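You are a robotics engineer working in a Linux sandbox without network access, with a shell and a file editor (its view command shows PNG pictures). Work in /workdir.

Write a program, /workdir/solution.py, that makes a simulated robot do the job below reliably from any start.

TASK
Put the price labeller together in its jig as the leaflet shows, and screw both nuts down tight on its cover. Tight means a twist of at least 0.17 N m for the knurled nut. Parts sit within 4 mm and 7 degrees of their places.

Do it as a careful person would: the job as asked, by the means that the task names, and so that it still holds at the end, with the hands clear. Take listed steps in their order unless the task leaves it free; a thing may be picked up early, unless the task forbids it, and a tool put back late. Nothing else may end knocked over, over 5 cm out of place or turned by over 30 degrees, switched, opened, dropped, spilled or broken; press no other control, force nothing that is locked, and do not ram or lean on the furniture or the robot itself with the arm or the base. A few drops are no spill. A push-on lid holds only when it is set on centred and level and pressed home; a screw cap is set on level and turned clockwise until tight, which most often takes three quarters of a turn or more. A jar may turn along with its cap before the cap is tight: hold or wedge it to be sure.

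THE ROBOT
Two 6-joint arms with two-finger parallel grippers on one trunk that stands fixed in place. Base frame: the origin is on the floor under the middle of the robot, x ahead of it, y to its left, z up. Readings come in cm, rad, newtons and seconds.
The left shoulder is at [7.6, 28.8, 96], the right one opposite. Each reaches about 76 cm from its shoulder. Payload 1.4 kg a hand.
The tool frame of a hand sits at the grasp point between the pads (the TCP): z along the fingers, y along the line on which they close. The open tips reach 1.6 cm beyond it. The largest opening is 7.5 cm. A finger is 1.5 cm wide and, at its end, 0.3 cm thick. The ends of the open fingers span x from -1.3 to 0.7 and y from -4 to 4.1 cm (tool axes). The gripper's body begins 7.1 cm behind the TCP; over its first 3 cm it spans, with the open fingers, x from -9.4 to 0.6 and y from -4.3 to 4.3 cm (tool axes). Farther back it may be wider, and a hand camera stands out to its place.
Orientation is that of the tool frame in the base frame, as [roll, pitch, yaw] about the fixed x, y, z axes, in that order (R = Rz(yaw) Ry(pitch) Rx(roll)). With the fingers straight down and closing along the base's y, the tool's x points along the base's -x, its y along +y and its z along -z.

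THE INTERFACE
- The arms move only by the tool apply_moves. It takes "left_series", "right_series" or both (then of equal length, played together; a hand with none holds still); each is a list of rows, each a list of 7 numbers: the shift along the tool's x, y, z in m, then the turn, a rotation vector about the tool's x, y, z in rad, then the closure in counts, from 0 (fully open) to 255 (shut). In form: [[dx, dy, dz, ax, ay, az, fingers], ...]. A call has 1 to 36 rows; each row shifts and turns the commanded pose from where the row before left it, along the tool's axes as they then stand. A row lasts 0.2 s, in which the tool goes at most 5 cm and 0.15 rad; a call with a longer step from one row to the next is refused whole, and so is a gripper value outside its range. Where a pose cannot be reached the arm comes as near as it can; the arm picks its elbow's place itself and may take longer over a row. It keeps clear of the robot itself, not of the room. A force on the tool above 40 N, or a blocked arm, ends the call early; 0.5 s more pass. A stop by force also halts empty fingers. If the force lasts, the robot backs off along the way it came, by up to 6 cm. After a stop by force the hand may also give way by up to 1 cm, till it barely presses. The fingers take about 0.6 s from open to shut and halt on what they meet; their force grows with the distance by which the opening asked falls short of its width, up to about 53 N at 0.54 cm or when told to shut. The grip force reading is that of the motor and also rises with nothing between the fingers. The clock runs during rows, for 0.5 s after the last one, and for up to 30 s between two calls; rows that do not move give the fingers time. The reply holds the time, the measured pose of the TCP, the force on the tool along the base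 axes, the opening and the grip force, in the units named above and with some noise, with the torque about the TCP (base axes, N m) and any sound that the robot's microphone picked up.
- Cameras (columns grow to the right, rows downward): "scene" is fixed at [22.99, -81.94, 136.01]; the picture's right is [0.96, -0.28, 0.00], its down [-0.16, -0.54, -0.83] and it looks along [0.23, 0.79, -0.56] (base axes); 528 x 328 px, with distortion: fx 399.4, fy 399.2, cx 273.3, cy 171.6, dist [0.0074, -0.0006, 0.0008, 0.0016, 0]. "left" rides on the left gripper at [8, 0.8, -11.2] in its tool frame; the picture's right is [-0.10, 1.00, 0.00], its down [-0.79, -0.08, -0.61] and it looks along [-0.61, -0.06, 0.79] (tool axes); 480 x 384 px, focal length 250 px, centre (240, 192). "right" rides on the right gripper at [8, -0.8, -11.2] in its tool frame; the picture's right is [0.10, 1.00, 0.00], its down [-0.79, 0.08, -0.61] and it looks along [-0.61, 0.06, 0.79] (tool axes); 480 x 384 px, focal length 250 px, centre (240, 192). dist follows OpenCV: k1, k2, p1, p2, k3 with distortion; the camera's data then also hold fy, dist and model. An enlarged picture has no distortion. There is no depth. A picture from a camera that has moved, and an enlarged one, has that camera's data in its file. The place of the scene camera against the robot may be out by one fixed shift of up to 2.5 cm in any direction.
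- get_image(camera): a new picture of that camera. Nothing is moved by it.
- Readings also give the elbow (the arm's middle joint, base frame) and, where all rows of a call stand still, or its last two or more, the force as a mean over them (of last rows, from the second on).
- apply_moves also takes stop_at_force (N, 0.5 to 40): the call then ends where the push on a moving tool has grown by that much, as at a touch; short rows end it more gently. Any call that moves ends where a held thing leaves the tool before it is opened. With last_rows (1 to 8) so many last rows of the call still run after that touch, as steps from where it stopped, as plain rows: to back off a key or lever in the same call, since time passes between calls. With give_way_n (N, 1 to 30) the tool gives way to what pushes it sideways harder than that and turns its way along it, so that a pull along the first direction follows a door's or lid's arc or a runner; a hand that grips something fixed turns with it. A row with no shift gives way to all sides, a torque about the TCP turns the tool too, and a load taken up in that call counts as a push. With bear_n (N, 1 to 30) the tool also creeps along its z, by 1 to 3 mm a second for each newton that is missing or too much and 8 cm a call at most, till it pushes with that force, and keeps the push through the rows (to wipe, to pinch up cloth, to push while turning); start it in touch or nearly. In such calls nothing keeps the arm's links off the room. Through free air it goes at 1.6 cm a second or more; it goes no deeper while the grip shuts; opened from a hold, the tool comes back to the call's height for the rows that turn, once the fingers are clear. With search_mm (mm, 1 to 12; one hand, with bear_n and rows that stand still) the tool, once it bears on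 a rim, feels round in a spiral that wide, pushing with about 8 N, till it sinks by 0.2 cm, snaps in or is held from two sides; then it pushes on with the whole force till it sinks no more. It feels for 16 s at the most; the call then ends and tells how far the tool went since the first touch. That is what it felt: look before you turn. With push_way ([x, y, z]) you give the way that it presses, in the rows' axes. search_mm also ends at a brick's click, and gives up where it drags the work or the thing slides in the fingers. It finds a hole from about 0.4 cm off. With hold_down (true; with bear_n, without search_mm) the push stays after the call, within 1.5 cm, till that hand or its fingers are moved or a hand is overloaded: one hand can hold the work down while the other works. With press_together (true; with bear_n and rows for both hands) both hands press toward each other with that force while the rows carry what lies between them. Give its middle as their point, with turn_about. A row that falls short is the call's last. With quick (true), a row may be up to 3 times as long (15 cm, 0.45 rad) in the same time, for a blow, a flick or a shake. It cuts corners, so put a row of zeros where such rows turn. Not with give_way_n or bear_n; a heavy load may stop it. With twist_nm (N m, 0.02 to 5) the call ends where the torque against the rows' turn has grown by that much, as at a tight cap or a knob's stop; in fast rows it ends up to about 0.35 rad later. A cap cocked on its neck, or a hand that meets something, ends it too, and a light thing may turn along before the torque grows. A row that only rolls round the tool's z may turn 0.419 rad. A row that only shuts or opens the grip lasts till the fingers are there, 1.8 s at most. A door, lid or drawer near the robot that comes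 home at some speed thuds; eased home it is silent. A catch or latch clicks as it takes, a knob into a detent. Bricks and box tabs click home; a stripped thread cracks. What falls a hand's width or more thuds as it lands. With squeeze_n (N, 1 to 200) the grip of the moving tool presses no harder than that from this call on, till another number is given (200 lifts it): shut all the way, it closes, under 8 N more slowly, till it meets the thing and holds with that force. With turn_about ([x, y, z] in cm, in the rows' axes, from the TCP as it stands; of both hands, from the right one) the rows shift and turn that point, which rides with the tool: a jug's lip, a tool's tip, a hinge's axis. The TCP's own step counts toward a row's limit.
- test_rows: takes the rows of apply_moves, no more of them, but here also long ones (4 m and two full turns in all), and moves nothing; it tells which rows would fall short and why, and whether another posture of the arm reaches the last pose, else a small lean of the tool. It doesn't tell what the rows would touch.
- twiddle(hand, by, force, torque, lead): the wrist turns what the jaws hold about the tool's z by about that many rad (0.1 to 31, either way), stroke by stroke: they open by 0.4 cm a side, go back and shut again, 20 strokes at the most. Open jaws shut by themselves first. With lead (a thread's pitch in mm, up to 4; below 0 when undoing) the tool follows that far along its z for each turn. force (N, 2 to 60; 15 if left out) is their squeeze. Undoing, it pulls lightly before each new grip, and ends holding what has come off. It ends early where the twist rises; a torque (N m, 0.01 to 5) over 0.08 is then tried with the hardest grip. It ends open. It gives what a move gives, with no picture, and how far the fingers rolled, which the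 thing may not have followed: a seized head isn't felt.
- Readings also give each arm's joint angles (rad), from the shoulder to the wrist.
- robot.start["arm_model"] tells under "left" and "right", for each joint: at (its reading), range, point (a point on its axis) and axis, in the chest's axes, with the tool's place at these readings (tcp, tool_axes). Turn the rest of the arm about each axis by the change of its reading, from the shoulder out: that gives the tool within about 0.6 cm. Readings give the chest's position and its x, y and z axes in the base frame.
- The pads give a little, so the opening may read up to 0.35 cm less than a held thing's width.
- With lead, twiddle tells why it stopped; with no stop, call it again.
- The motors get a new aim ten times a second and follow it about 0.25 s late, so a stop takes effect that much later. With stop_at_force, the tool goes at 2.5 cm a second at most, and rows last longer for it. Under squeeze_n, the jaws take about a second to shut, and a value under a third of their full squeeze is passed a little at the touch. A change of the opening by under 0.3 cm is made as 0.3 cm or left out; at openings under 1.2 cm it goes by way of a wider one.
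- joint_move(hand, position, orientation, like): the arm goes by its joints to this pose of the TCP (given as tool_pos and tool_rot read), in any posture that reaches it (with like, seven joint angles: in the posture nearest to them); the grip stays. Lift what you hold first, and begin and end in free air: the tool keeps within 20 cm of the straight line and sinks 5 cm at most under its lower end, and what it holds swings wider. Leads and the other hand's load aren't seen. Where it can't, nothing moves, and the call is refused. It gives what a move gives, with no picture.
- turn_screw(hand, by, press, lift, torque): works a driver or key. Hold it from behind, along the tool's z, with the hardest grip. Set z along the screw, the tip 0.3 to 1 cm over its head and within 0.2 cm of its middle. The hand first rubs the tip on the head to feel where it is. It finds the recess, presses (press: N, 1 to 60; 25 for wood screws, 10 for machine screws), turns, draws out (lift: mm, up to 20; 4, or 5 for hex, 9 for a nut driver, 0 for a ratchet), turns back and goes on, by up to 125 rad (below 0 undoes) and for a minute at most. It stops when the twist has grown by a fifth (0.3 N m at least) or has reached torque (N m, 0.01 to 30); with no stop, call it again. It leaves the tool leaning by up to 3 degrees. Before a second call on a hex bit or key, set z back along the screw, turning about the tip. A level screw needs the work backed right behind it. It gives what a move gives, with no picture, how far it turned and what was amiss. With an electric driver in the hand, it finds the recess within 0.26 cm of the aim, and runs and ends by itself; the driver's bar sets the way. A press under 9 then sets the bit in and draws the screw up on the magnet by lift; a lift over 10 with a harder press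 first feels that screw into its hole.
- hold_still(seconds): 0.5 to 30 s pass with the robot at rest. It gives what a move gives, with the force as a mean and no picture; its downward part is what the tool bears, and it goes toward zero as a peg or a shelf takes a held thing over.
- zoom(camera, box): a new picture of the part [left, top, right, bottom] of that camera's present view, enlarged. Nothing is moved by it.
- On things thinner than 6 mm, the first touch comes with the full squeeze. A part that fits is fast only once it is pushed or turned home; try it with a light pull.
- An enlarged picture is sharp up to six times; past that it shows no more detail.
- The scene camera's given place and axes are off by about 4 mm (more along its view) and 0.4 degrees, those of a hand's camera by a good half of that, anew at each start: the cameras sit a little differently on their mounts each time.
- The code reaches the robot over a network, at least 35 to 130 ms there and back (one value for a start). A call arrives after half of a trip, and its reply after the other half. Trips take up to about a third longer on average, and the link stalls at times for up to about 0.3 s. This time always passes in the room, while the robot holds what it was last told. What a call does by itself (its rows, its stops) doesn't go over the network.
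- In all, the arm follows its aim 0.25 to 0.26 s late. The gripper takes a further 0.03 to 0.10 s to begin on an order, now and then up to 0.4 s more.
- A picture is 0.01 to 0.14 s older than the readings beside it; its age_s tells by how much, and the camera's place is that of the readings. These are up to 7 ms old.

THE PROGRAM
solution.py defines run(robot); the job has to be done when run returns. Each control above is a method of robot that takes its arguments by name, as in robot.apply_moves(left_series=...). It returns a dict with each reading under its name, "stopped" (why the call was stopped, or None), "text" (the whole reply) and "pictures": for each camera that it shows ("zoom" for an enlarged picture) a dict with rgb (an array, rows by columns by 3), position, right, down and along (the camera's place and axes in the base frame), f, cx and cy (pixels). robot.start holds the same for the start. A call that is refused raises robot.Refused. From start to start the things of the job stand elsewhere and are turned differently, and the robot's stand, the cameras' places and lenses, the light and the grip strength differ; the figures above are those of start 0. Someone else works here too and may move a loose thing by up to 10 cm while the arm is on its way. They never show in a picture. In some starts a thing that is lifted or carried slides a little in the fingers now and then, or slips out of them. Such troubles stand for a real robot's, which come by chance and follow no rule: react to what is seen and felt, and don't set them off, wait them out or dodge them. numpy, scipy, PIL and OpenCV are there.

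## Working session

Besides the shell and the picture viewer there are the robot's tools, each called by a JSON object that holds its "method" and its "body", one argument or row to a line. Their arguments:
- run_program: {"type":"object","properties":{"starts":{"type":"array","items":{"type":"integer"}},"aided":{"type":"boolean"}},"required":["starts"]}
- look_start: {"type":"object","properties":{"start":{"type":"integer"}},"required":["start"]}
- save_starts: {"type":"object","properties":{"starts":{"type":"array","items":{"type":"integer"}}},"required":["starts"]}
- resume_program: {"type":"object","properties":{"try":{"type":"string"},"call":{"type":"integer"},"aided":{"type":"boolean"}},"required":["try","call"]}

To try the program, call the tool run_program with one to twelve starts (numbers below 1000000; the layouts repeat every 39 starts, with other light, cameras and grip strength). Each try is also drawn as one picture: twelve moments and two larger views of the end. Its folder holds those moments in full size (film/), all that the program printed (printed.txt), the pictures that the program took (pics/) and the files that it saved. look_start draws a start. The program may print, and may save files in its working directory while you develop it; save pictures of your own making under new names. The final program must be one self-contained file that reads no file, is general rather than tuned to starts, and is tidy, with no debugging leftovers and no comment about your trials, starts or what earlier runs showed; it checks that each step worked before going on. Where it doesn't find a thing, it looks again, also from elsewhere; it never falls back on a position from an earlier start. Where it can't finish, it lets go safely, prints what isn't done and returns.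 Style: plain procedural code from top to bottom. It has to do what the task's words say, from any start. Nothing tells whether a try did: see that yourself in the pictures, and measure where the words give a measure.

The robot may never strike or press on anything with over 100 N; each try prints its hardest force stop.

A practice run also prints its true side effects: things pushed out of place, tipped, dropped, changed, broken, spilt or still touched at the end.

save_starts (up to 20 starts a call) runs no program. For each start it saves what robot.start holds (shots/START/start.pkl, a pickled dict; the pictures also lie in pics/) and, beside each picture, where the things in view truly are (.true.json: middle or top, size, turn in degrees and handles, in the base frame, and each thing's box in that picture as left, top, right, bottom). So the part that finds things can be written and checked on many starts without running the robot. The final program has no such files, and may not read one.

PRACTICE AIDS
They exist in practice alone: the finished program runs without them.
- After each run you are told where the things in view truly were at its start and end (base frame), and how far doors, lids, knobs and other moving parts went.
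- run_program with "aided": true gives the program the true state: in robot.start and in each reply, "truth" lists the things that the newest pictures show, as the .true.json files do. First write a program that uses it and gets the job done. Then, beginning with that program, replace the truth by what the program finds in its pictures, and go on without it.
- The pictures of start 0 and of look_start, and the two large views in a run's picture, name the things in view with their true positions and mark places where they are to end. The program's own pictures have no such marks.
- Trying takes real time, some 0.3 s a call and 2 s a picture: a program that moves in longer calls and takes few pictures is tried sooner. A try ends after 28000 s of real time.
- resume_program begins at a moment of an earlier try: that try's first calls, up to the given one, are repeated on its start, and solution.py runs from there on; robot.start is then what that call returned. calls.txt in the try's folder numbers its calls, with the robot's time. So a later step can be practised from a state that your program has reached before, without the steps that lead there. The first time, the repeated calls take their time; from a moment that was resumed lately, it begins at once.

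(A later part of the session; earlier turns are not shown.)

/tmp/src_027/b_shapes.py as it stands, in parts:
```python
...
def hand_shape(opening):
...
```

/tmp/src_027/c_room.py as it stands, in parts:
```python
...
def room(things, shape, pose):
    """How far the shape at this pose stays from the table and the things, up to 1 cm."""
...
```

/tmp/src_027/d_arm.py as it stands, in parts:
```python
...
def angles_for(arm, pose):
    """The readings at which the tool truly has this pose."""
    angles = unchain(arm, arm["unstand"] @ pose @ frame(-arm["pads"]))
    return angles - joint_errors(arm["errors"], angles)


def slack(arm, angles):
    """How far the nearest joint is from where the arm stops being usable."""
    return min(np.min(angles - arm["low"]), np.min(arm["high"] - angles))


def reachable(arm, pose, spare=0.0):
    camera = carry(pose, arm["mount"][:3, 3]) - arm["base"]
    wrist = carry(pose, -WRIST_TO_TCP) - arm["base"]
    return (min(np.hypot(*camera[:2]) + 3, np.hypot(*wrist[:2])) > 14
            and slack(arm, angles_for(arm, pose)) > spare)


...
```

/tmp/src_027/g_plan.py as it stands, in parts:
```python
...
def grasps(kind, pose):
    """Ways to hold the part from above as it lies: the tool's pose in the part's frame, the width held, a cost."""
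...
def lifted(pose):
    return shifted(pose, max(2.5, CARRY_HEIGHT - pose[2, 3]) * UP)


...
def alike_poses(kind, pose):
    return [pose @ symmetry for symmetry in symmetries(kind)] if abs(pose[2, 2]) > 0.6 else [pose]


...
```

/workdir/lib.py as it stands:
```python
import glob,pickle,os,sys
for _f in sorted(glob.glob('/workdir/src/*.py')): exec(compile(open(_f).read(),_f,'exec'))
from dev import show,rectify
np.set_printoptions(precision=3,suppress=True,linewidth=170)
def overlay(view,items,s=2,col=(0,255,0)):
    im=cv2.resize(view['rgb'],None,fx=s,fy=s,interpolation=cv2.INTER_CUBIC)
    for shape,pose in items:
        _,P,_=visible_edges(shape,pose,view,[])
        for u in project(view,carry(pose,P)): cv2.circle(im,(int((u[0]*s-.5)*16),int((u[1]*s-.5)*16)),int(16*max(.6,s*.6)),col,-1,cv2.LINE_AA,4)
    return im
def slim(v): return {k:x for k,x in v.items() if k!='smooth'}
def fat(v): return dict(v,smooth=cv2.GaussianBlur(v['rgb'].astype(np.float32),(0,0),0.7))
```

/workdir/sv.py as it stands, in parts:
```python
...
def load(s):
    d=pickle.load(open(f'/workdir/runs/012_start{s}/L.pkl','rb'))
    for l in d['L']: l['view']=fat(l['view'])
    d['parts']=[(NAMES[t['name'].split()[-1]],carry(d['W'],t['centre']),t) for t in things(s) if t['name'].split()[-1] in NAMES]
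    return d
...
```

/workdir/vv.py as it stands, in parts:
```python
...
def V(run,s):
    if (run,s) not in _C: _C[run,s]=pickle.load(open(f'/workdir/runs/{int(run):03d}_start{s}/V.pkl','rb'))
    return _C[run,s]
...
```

View /tmp/a.png

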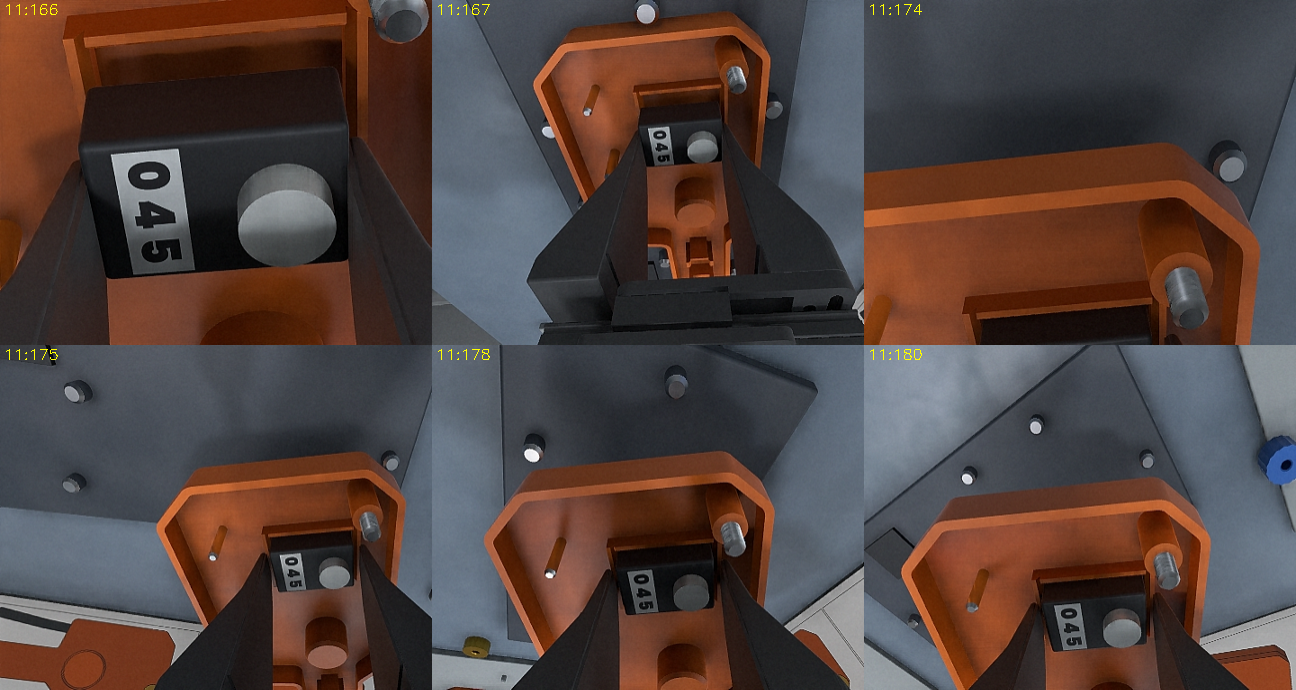

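```bash
cd /workdir; export OMP_NUM_THREADS=1; python3 - <<'E'
from vv import *
print([t for e in V(27,9) if e['call']==348 for t in e['truth'] if 'spring' in t['name'] or t['name']=='labeller case'])
sc=pickle.load(open('runs/027_start10/scene_2.pkl','rb'));p=sc['parts'][2];a=sc['arms'][0];print(p['pose'][:3,3],a['base'],a['errors'].round(3))
for g in grasps('feed wheel',p['pose']):
    pitch=np.degrees(-np.arcsin(g['pose'][2,0]))
    if pitch<30: continue
    out=[]
    for q in alike_poses('feed wheel',p['pose']):
        T=q@g['pose']
        if reachable(a,T,.0):
            out.append((int(np.degrees(np.arctan2(-T[1,0],-T[0,0]))),round(slack(a,angles_for(a,T)),2),round(slack(a,angles_for(a,lifted(T))),2),round(room(sc['things'],hand_shape(3.8),T),2),[t['kind'] for t in sc['things'] if room([t],hand_shape(3.8),T)<.1]))
    print(int(pitch),g['cost'],[tuple(float(x) if isinstance(x,float) else x for x in o) for o in out][:5])
E
```

```text
[{'name': 'return spring', 'centre': [57.6, -9.5, 77.3], 'size': [4.0, 1.2, 1.2], 'yaw': -90.0, 'tilt': 35, 'foot_top_z': [76.5, 78.1]}, {'name': 'labeller case', 'centre': [56.2, -4.0, 77.3], 'size': [23.9, 10.0, 4.0], 'yaw': -90.0, 'tilt': 0, 'foot_top_z': [75.3, 79.3]}]
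[75.17  24.112 74.   ] [ 5.99 30.01 96.02] [-0.    -0.003  0.001 -0.033 -0.011  0.065  0.008  0.005  0.018  0.007 -0.     0.    -0.134  0.003 -0.009 -0.082  0.168 -0.039 -0.001 -0.004 -0.001]
35 0.0 []
42 0.0 []
49 0.0 []
56 0.0 [(-30, 0.13, 0.08, -0.25, ['board']), (-20, 0.33, 0.3, -0.25, ['board']), (-10, 0.41, 0.39, -0.25, ['board']), (0, 0.41, 0.4, -0.25, ['board']), (9, 0.35, 0.33, -0.25, ['board'])]
35 0.12 []
42 0.12 []
49 0.12 []
56 0.12 [(-30, 0.13, 0.08, -0.23, ['board']), (-20, 0.33, 0.3, -0.23, ['board']), (-10, 0.41, 0.39, -0.23, ['board']), (0, 0.42, 0.4, -0.23, ['board']), (9, 0.35, 0.33, -0.23, ['board'])]
35 0.24 []
42 0.24 []
49 0.24 []
56 0.24 [(-30, 0.13, 0.08, 0.07, ['board']), (-20, 0.33, 0.3, 0.07, ['board']), (-10, 0.41, 0.39, 0.07, ['board']), (0, 0.42, 0.4, 0.07, ['board']), (9, 0.36, 0.33, 0.07, ['board'])]
```

```bash
cd /workdir; ls; wc -l src/*.py; cat harness.py; cat sub.py; cat lg.sh; cat solution.py
```

```text
__pycache__
cal0.pkl
cal1.pkl
case1.pkl
case2.pkl
casefit.py
dev.py
dev_full.py
devboot.py
e1.py
e2.py
e3.py
harness.py
kin.py
lg.sh
lib.py
mont.py
partfit.py
pics
pl.py
plot.py
runs
shots
solution.py
src
start0
sub.py
sv.py
t1.py
t10.py
t11.py
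t12.py
t13.py
t14.py
t15.py
t16.py
t17.py
t2.py
t20.py
t21.py
t22.py
t23.py
t24.py
t25.py
t26.py
t3.py
t30.py
t31.py
t32.py
t33.py
t34.py
t35.py
t4.py
t5.py
t6.py
t7.py
t8.py
t9.py
tr.py
vis.py
vv.py
x.py
   207 src/a_geometry.py
   206 src/b_shapes.py
   154 src/c_fit.py
    38 src/c_room.py
   306 src/d_arm.py
   122 src/e_jig.py
   496 src/f_find.py
   257 src/g_plan.py
   284 src/h_do.py
   113 src/i_nuts.py
    40 src/y_scene.py
    58 src/z_run.py
  2281 total
"""dev wrapper: logs what the program does (log.txt), keeps the views (V.pkl), and the scene at checkpoints"""
import lib,os,pickle,time,traceback,numpy as np
from lib import *
G=vars(lib);S={'calls':0,'views':[],'scene':None,'truth':None,'t':0}
def log(*a):
    with open('log.txt','a') as f: print(f"[{S['calls']}]",*a,file=f)
def r(x,k=10): return '('+','.join(f'{v:.1f}' for v in np.ravel(x)*k)+')'
def drift():
    for t in S['truth']:
        if t['name'] in('ink roller','feed wheel','squeeze lever','labeller case','labeller cover','return spring','print head','label roll') and S['scene'] and any(p['done'] and p['kind'].split()[-1]==t['name'].split()[-1] for p in S['scene']['parts']) or t['name']=='labeller case':
            now=np.r_[t['centre'],t['yaw']];old=S.setdefault('at',{}).setdefault(t['name'],now)
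            if np.abs(now-old)[:3].max()>.25 or abs(wrapped(now[3]-old[3],360))>3.5: log('DRIFT',t['name'],old,now,t['tilt']);S['at'][t['name']]=now
def verdict():
    T=S['truth'] or [];c=[t for t in T if t['name']=='labeller case']
    if not c: return 'no truth'
    want={'print head':(1.21,7.69,76.8),'ink roller':(-2.78,9.25,76.7),'feed wheel':(-2.78,5.25,76.7),'squeeze lever':(-3.75,-4.8,76.7),'return spring':(1.39,-5.55,77.3),'label roll':(1.42,1.65,76.8),'labeller cover':(0,0,78.4),'knurled nut':None}
    out=[];c=np.r_[c[0]['centre'][:2],0]
    for n,w in want.items():
        ts=[t for t in T if t['name']==n]
        if not ts: out.append(n.split()[-1]+' ?')
        for t in ts:
            d=np.linalg.norm(t['centre']-c-w) if w else abs(t['centre'][2]-79.0)*3
            out.append(f"{n.split()[-1]} {d*10:.0f}"+('!!' if d>.33 or (t['tilt']>5 and 'spring' not in n) or (abs(t['yaw']+90)>4 and n in('print head','squeeze lever','labeller cover')) else ''))
    return ' '.join(out)
class Proxy:
    def __init__(s,rb): s.rb=rb;s.start=rb.start;s.Refused=rb.Refused
    def __getattr__(s,n):
        def call(**k):
            if S['calls']>S.get('cap',1100): raise RuntimeError('call cap')
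            x=getattr(s.rb,n)(**k);S['calls']+=1;S['last']=x;S['t']=x.get('time_s',S['t'])
            if x.get('truth'): S['truth']=x['truth'];drift()
            if x.get('stopped'): log('STOPPED',n,x['stopped'])
            if 'ound' in x['text'] or 'heard' in x['text']: log('TEXT',[l for l in x['text'].split('\n') if 'ound' in l or 'heard' in l])
            return x
        return call
def wrap(name,after,before=None):
    f=G[name]
    def g(*a,**k):
        b=before(*a,**k) if before else None
        x=f(*a,**k);after(x,b,*a,**k);return x
    G[name]=g
def short(p): return p['kind'].split()[-1]
def injig(kind,pose):
    q=inverse(S['scene']['jig'])@pose;return f"{r(middle_of(kind,q),1)} y{np.degrees(heading(q)):.0f} T{np.degrees(lean(q)):.0f}"
def a_look(v,b,arm,*a,**k): S['views'].append(dict(call=S['calls'],view={k:x for k,x in v.items() if k in('rgb','pose','f','centre','blockers')},tool=tool(arm),hand=arm['name'],width=arm['width'],truth=S['truth'],fits=[]))
wrap('look',a_look)
def a_fp(x,b,kind,pose,views,*a,**k):
    S['score']=x[1]
    if len(views)==1 and S['views'] and views[0]['rgb'] is S['views'][-1]['view']['rgb']: S['views'][-1]['fits']=[(kind,x[0],x[1],pose)]
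wrap('fit_part',a_fp)
wrap('fit_shape',lambda x,b,*a,**k:S.update(fs=x[1:]))
wrap('identify',lambda x,b,kind,*a,**k:log('  identify',kind,f'{x[0]:.2f}',injig(kind,x[1]) if x[1] is not None else ''))
def a_plan(x,b,scene,part):
    if x is None: return log('PLAN',short(part),'none')
    T=x['pose']@x['grasp']['pose'];U=x['goal']@x['grasp']['pose']
    log('PLAN',short(part),x['arm']['name'],f"cost {x['cost']:.1f} pitch {np.degrees(-np.arcsin(T[2,0])):.0f} open {x['opening']:.1f}",'seat' if x['seats'] else 'via '+injig(part['kind'],x['goal']),'q',r(angles_for(x['arm'],T),1),r(angles_for(x['arm'],U),1))
wrap('plan',a_plan)
wrap('approach',lambda x,b,arm,goal:log('    approach',r(tool(arm)[:3,3]-goal[:3,3]),'rot',r(difference(tool(arm),goal)[3:],1000)))
wrap('move',lambda x,b,arm,goal,*a,**k:len(a)>1 or log('    move',f'z{goal[2,3]-TABLE:.1f}',r(tool(arm)[:3,3]-goal[:3,3]),'F',r(arm['force'],1),f"w{arm['width']:.2f}"))
def a_sp(x,b,scene,arm,part,pose,spread,reach,axes=np.eye(3),*a):
    k=part['kind']
    log('   sight',short(part),f"{S['score']:.2f}",'NONE' if x is None else r(axes.T@(middle_of(k,x)-middle_of(k,pose)))+' deg'+r(axes.T@difference(x,pose)[3:],57.3))
wrap('sight_part',a_sp)
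def a_sj(x,b,scene,arm,*a):
    p=tool(arm)[:3,3];log('   jig',f"{S['fs'][0]:.2f} n{S['fs'][1]}",r(carry(x@inverse(scene['jig']),p)-p),'mrad'+r(difference(x,scene['jig'])[3:],1000))
    S['views'][-1]['fits']=[('case',x,S['fs'][0],scene['jig'])]
wrap('sight_jig',a_sj)
wrap('pick',lambda x,b,scene,part,way:log('  pick',short(part),x,f"w {way['arm']['width']:.2f}/{way['grasp']['width']:.2f}"))
wrap('feel_round',lambda x,b,arm,*a:log('    feel',r(tool(arm)[:3,3]-arm['goal'][:3,3])))
wrap('hand_over',lambda x,b,*a:log('  hand_over',x))
wrap('take',lambda x,b,scene,part,way:x or log('  TAKE FAILED',short(part),f"w {way['arm']['width']:.2f}/{way['grasp']['width']:.2f}"))
wrap('insert',lambda x,b,*a:log('  insert',x))
wrap('start_nut',lambda x,b,*a:log('  start_nut',x))
wrap('sight_seat',lambda x,b,scene,arm,seat:log('   off',r((tool(arm)@arm['held']-x)[:3,3])))
wrap('search',lambda x,b,scene,part,*a:log('  SEARCH',short(part),x))
def nut_truth(): return [(x['centre'],x['yaw'],x['tilt']) for x in S['truth'] or [] if 'nut' in x['name']]
wrap('stroke',lambda x,b,arm,start,centre,first,last,**k:'rest' in k or log('    stroke',f'{first:.2f}>{last:.2f} tq {arm["torque"][2]:.2f}',r(tool(arm)[:3,3]-arm['goal'][:3,3]),f"w{arm['width']:.2f}",x or ''))
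wrap('plan_strokes',lambda x,b,*a:log('STROKES',x and (x[0]['name'],f'pitch {np.degrees(-np.arcsin(x[1][2,0])):.0f} span {x[2]:.1f}'),nut_truth()))
wrap('screw',lambda x,b,*a:log('  SCREW',x))
wrap('feel_twist',lambda x,b,arm,*a:log('   twist',f'{x[0]:.2f}',r(x[1][1:],100),r(tool(arm)[:3,3]-arm['goal'][:3,3]),f"w{arm['width']:.2f}"))
wrap('tighten',lambda x,b,*a:log('TIGHT' if x else 'NOT TIGHT',nut_truth()))
def snapshot(scene,tag):
    rb=scene['arms'][0]['robot']
    for a in scene['arms']: a['robot']=None
    pickle.dump(scene,open(f'scene_{tag}.pkl','wb'))
    for a in scene['arms']: a['robot']=rb
    log('SNAP',tag)
def a_as(x,b,scene,part):
    log('DONE' if x else 'FAILED',short(part),r(middle_of(part['kind'],part['pose'])-middle_of(part['kind'],scene['jig']@part['seat'])) if 'pose' in part else '',f"t={S['t']:.0f}");snapshot(scene,[p is part for p in scene['parts']].index(True)+1)
wrap('assemble',a_as)
wrap('new_scene',lambda x,*a:S.update(scene=x))
wrap('survey',lambda x,b,scene:snapshot(scene,0))
def restore(robot,path):
    sc=pickle.load(open(path,'rb'));S['scene']=sc
    for a in sc['arms']: a['robot']=robot;a.setdefault('mishaps',[])
    for p in sc['parts']: p.setdefault('blanks',[])
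    for p,(k,seat) in zip(sc['parts'],SEATS): p['shape']=SHAPES[k];p['seat']=seat;p.setdefault('run down',False);p.setdefault('done',lib.is_seated(sc,p))
    return sc
def go(robot,body):
    try: body(Proxy(robot))
    except Exception: log(traceback.format_exc());print(traceback.format_exc())
    print('VERDICT',verdict(),S['calls']);log('VERDICT',verdict())
    pickle.dump(S['views'],open('V.pkl','wb'))
def sub(f,a,b):
    f=f if '.' in f else [g for g in __import__('glob').glob(f'/workdir/src/{f}*.py')][0]
    s=open(f).read();assert s.count(a)==1,(f,a,s.count(a));open(f,'w').write(s.replace(a,b))
#!/bin/bash
# lg.sh run start [from] [to] [pattern]
awk -v a=${3:-0} -v b=${4:-99999} '{c=substr($1,2)+0} c>=a&&c<=b' runs/$(printf %03d $1)_start$2/log.txt | grep -E "${5:-.}" | sed -E 's/ q \(.*//; s/  +/ /g; s/ rot \(.*//' | cut -c1-${W:-130}
import sys; sys.path.insert(0,'/workdir')
from harness import *
def run(robot): go(robot,lib.run)
```

```bash
cd /workdir; cat src/h_do.py
```

```text
# ---------------------------------------------------------------- taking, carrying and placing

def sight_part(scene, arm, part, pose, spread, reach, axes=np.eye(3), pivot=None):
    """The part's pose from one new picture, or None if it does not show near the given one."""
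    kind, blockers = part["kind"], blockers_of(scene, part)
    pivot = middle_of(kind, pose) if pivot is None else pivot
    view = look(arm, carry(pose, part["shape"]["points"]), 10 + 12 * reach)
    for wider in (1, 2.5):
        seen, score = fit_part(kind, pose, [view], wider * np.array(spread), wider * reach, blockers, axes, pivot)
        if kind == "spring":
            start = pose if arm["load"] is part else seen
            seen, score = fit_coils(start, view, wider * np.minimum(spread, 0.15), blockers, axes, pivot)
        if score > 0.55:
            return seen
    return None


def sight_load(scene, arm):
    """See how the part lies between the fingers. Tells whether it shows there."""
    pose, part = tool(arm), arm["load"]
    tilt = min(0.08, 0.4 / size_of(part["kind"]))
    spin = tilt if part["kind"] == "cover" else 0.015
    seen = sight_part(scene, arm, part, pose @ arm["held"], [0.15, 0.05, 0.15, spin, tilt, spin], 0.45, pose[:3, :3],
                      carry(pose, (0.1, 0, 1.2)))
    if seen is not None:
        arm["held"] = inverse(pose) @ seen
    return seen is not None


def holding(arm):
    return arm["load"] is not None and arm["width"] > 0.5


def rise(arm):
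    """Go up to the height of travel, first the way in which things slide out of the fingers."""
    if arm["goal"][2, 3] < CARRY_HEIGHT - 0.5:
        top = lifted(arm["goal"])
        if abs(arm["goal"][2, 1]) > 0.1:
            move(arm, shifted(arm["goal"], 2 * way_in(arm["goal"])))
        move(arm, top)


def take(scene, part, way):
    """Close the fingers on the part as planned. Tells whether they hold it."""
    arm, grasp, kind = take_turn(scene, way["arm"]), way["grasp"], part["kind"]
    goal = way["pose"] @ grasp["pose"]
    over = (part["points"][:, 2].max() + 0.9 - carry(goal, (0.1, 0, 1.6))[2]) * way_in(goal)
    set_fingers(arm, way["opening"])
    if swing(arm, lifted(shifted(goal, over))):
        return False
    tilt, seen = min(0.03, 0.15 / size_of(kind)), None
    for higher in (0, 3, 6):
        pose = shifted(goal, over + higher * UP)
        if seen is None and reachable(arm, pose) and not approach(arm, pose):
            seen = sight_part(scene, arm, part, part["pose"], [0.25, 0.25, 0.12, tilt, tilt, 2 * tilt], 0.6)
    if not arm["in_step"] or seen is None or np.any(np.array(unlike(kind, seen, part["pose"])) > (0.9, 0.2)):
        return False
    goal = seen @ inverse(part["pose"]) @ goal
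    if approach(arm, shifted(goal, over)) or not settle(arm, goal, 0.13, 4) and missed(arm, goal) > 0.3:
        return False
    off = (inverse(tool(arm)) @ goal)[:3, 3] * (1, 0, 1)
    set_fingers(arm, 0, HANDLING[kind]["squeeze"])
    part["handled"] = True
    if abs(arm["width"] + 0.1 - grasp["width"]) > 0.4:
        set_fingers(arm, way["opening"])
        return False
    arm.update(load=part, held=frame(off) @ inverse(grasp["pose"]), haven=shifted(goal, 0.1 * UP))
    note(scene, part, None)
    return True


def pick(scene, part, way):
    """Take the part and lift it. Tells whether it came up."""
    arm = way["arm"]
    return take(scene, part, way) and not move(arm, lifted(arm["goal"])) and holding(arm)


def draw_back(arm):
    """Take the open fingers off a part that the other hand holds."""
    move(arm, shifted(arm["goal"], 6 * way_in(arm["goal"])))
    park(arm)


def hand_over(scene, part, way):
    """Hold the part out to the other hand, which puts it down upright. Tells whether that hand got it."""
    giver, taker = way["arm"], way["then"]["arm"]
    aimed = way["goal"] @ inverse(giver["held"])
    if swing(giver, lifted(aimed)) or approach(giver, aimed) or not holding(giver) or not sight_load(scene, giver):
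        return False
    note(scene, part, tool(giver) @ giver["held"])
    hand = new_thing("hand", hand_shape(round(giver["width"], 1)), tool(giver))
    scene["things"].append(hand)
    passed = take(scene, part, dict(way["then"], pose=part["pose"]))
    if not passed:
        draw_back(taker)
    scene["things"][:] = others(scene["things"], hand)
    note(scene, part, None)
    if passed:
        giver["load"] = None
        set_fingers(giver, 3.5)
        draw_back(giver)
        sight_load(scene, taker)
        taker["haven"] = way["then"]["goal"] @ inverse(taker["held"])
        set_down(taker, taker["haven"])
    return passed


def missed(arm, goal):
    return np.linalg.norm(tool(arm)[:3, 3] - goal[:3, 3])


def let_go(scene, arm, margin):
    """Open the fingers just clear of the part."""
    part = arm["load"]
    note(scene, part, upright(part["kind"], tool(arm) @ arm["held"]))
    arm["load"] = None
    set_fingers(arm, min(7.5, arm["width"] + 0.1 + margin))


def height_over(arm, goal):
    """How far the held part is above this pose of it."""
    kind = arm["load"]["kind"]
    return middle_of(kind, tool(arm) @ arm["held"])[2] - middle_of(kind, goal)[2]


def sight_seat(scene, arm, seat):
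    """The seat as the arm reckons it in its present posture."""
    load = placed(arm["load"]["shape"]["solids"], tool(arm) @ arm["held"])
    return sight_jig(scene, arm, load) @ inverse(scene["jig"]) @ seat


def hover(scene, arm, seat, height):
    """Bring the held part exactly over its seat, by sight. Gives the seat as the arm reckons it here, or None."""
    goal = seat
    for extra in (0.5, 0.0, 0.0):
        aimed = goal @ inverse(arm["held"])
        if approach(arm, shifted(aimed, (height + extra) * UP)) or not holding(arm) or not sight_load(scene, arm):
            return None
        if seat_for_load(scene, arm, [seat]) is None:
            return None
        goal = sight_seat(scene, arm, seat)
        if not extra and np.linalg.norm((goal @ inverse(arm["held"]) - aimed)[:3, 3]) < 0.08:
            break
    return None if approach(arm, shifted(goal @ inverse(arm["held"]), height * UP)) else goal


def seat_for_load(scene, arm, seats):
    """The best of these poses for the part as it now lies in the fingers, or None if the hand has no room there."""
    grasp = {"pose": inverse(arm["held"]), "width": arm["width"]}
    seat = best_hold(arm, scene["things"], [shifted(seat, 0.3 * UP) for seat in seats], grasp, (0.4,))[1]
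    return None if seat is None else shifted(seat, -0.3 * UP)


def feel_round(arm, reach):
    """Keep pressing and rub the held part round in a widening spiral, so that it drops in where it can."""
    pose, share = arm["goal"], np.linspace(0, 1, 30)
    offsets = np.minimum(1.6 * share, 5 - 5 * share).clip(0, 1)[:, None] * np.c_[np.cos(19 * share), np.sin(19 * share), 0 * share]
    return play(arm, [angles_for(arm, shifted(pose, offset * reach)) + arm["trail"] for offset in offsets])


def insert(scene, arm, seat):
    """Lower the held part on to its seat. Tells whether it went in."""
    kind = arm["load"]["kind"]
    entry = HANDLING[kind]["entry"]
    for _ in range(4):
        goal = hover(scene, arm, seat, entry + 0.45)
        if goal is None:
            return False
        aimed = goal @ inverse(arm["held"])
        for height in (entry - 0.8, -0.3) if entry > 1 else (-0.3,):
            stopped = move(arm, shifted(aimed, height * UP), 0.5)
            if not stopped and (height_over(arm, goal) > max(height, 0) + 0.36 or kind == "spring"):
                stopped = feel_round(arm, np.array([0.3, 0.7, 0]) if kind == "spring" else 0.5)
            if stopped or height_over(arm, goal) > max(height, 0) + 0.42:
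                break
        else:
            return holding(arm)
        move(arm, shifted(aimed, (entry + 1.2) * UP))
    return False


def over_thread(scene, arm, seat):
    """How far the held nut is above the start of its thread, by sight."""
    sight_load(scene, arm)
    return height_over(arm, sight_seat(scene, arm, seat))


def start_nut(scene, arm, seat):
    """Set the held nut gently on its stud. Tells whether the thread took it; from then on it must not be lifted."""
    slid = 0
    for _ in range(7):
        goal = hover(scene, arm, seat, 0.7)
        if goal is None:
            return False
        aimed = goal @ inverse(arm["held"])
        move(arm, shifted(aimed, -0.45 * UP), 0.2, squeeze_n=8)
        height = over_thread(scene, arm, seat)
        for reach in (0.4, 0.6):
            if height > 0.06 and holding(arm) and not feel_round(arm, reach):
                height = over_thread(scene, arm, seat)
        if not holding(arm) or -0.26 < height < 0.13:
            return holding(arm)
        before = height_over(arm, goal)
        move(arm, shifted(aimed, (before + 0.55) * UP), 0.3)
        if height > 0 and height_over(arm, goal) < before + 0.22:
            move(arm, aimed, 0.3)
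            return holding(arm)
        move(arm, shifted(aimed, 1.5 * UP), squeeze_n=HANDLING["nut"]["squeeze"])
        slid += height < 0
        if slid == 2:
            # A nut that slides down over the thread is upside down.
            arm["held"] = arm["held"] @ spun("nut", (np.pi, 0, 0))
            return False
    return False


def set_down(arm, aimed):
    """Lower the held part to this pose of the tool."""
    rise(arm)
    if not swing(arm, lifted(aimed)) and not approach(arm, shifted(aimed, 1.0 * UP)):
        move(arm, aimed, 0.5)


def is_seated(scene, part):
    if not part["found"]:
        return False
    kind, seat = part["kind"], scene["jig"] @ part["seat"]
    off = middle_of(kind, part["pose"]) - middle_of(kind, seat)
    distance, angle = (0.6, 0.25) if kind == "nut" else (0.3, 0.09)
    return np.linalg.norm([*off[:2], max(off[2], 0)]) < distance and off[2] > -1 and unlike(kind, part["pose"], seat)[1] < angle


def locate(scene, part, pose):
    """Find the part again, at this pose if it is there."""
    return examine(scene, part, pose) or search(scene, part, middle_of(part["kind"], pose))


def deliver(scene, part, way):
    """Bring the lifted part where the plan wants it. Tells whether it got there."""
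    arm = way["arm"]
    if "then" in way:
        return hand_over(scene, part, way)
    if not way["seats"]:
        part["stops"] += 1
        set_down(arm, way["goal"] @ inverse(arm["held"]))
        return True
    seat = seat_for_load(scene, arm, alike_poses(part["kind"], way["goal"]))
    fit = start_nut if part["kind"] == "nut" else insert
    return seat is not None and not swing(arm, lifted(seat @ inverse(arm["held"]))) and fit(scene, arm, seat)


def bring(scene, part, way):
    """One go at the part; if that fails, it is put back where it lay."""
    arm = way["arm"]
    if not (pick(scene, part, way) and sight_load(scene, arm) and deliver(scene, part, way)):
        arm["mishaps"].append(way["pose"] @ way["grasp"]["pose"])
        if holding(arm):
            set_down(arm, arm["haven"])
    for arm in scene["arms"]:
        if arm["load"] is not None:
            let_go(scene, arm, 0.6)
        rise(arm)


def check(scene, part):
    """Look again at a part that was on its seat, and put it back if it has moved."""
    locate(scene, part, part["pose"])
    return assemble(scene, part)


def assemble(scene, part):
    """Work on the part until it is seen on its seat."""
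    for _ in range(8):
        if not part["found"] and not search(scene, part, scene["jig"][:3, 3]):
            return False
        if is_seated(scene, part):
            break
        way = plan(scene, part)
        if way is not None:
            bring(scene, part, way)
        locate(scene, part, part["pose"])
    part["done"] = is_seated(scene, part)
    return part["done"]
```

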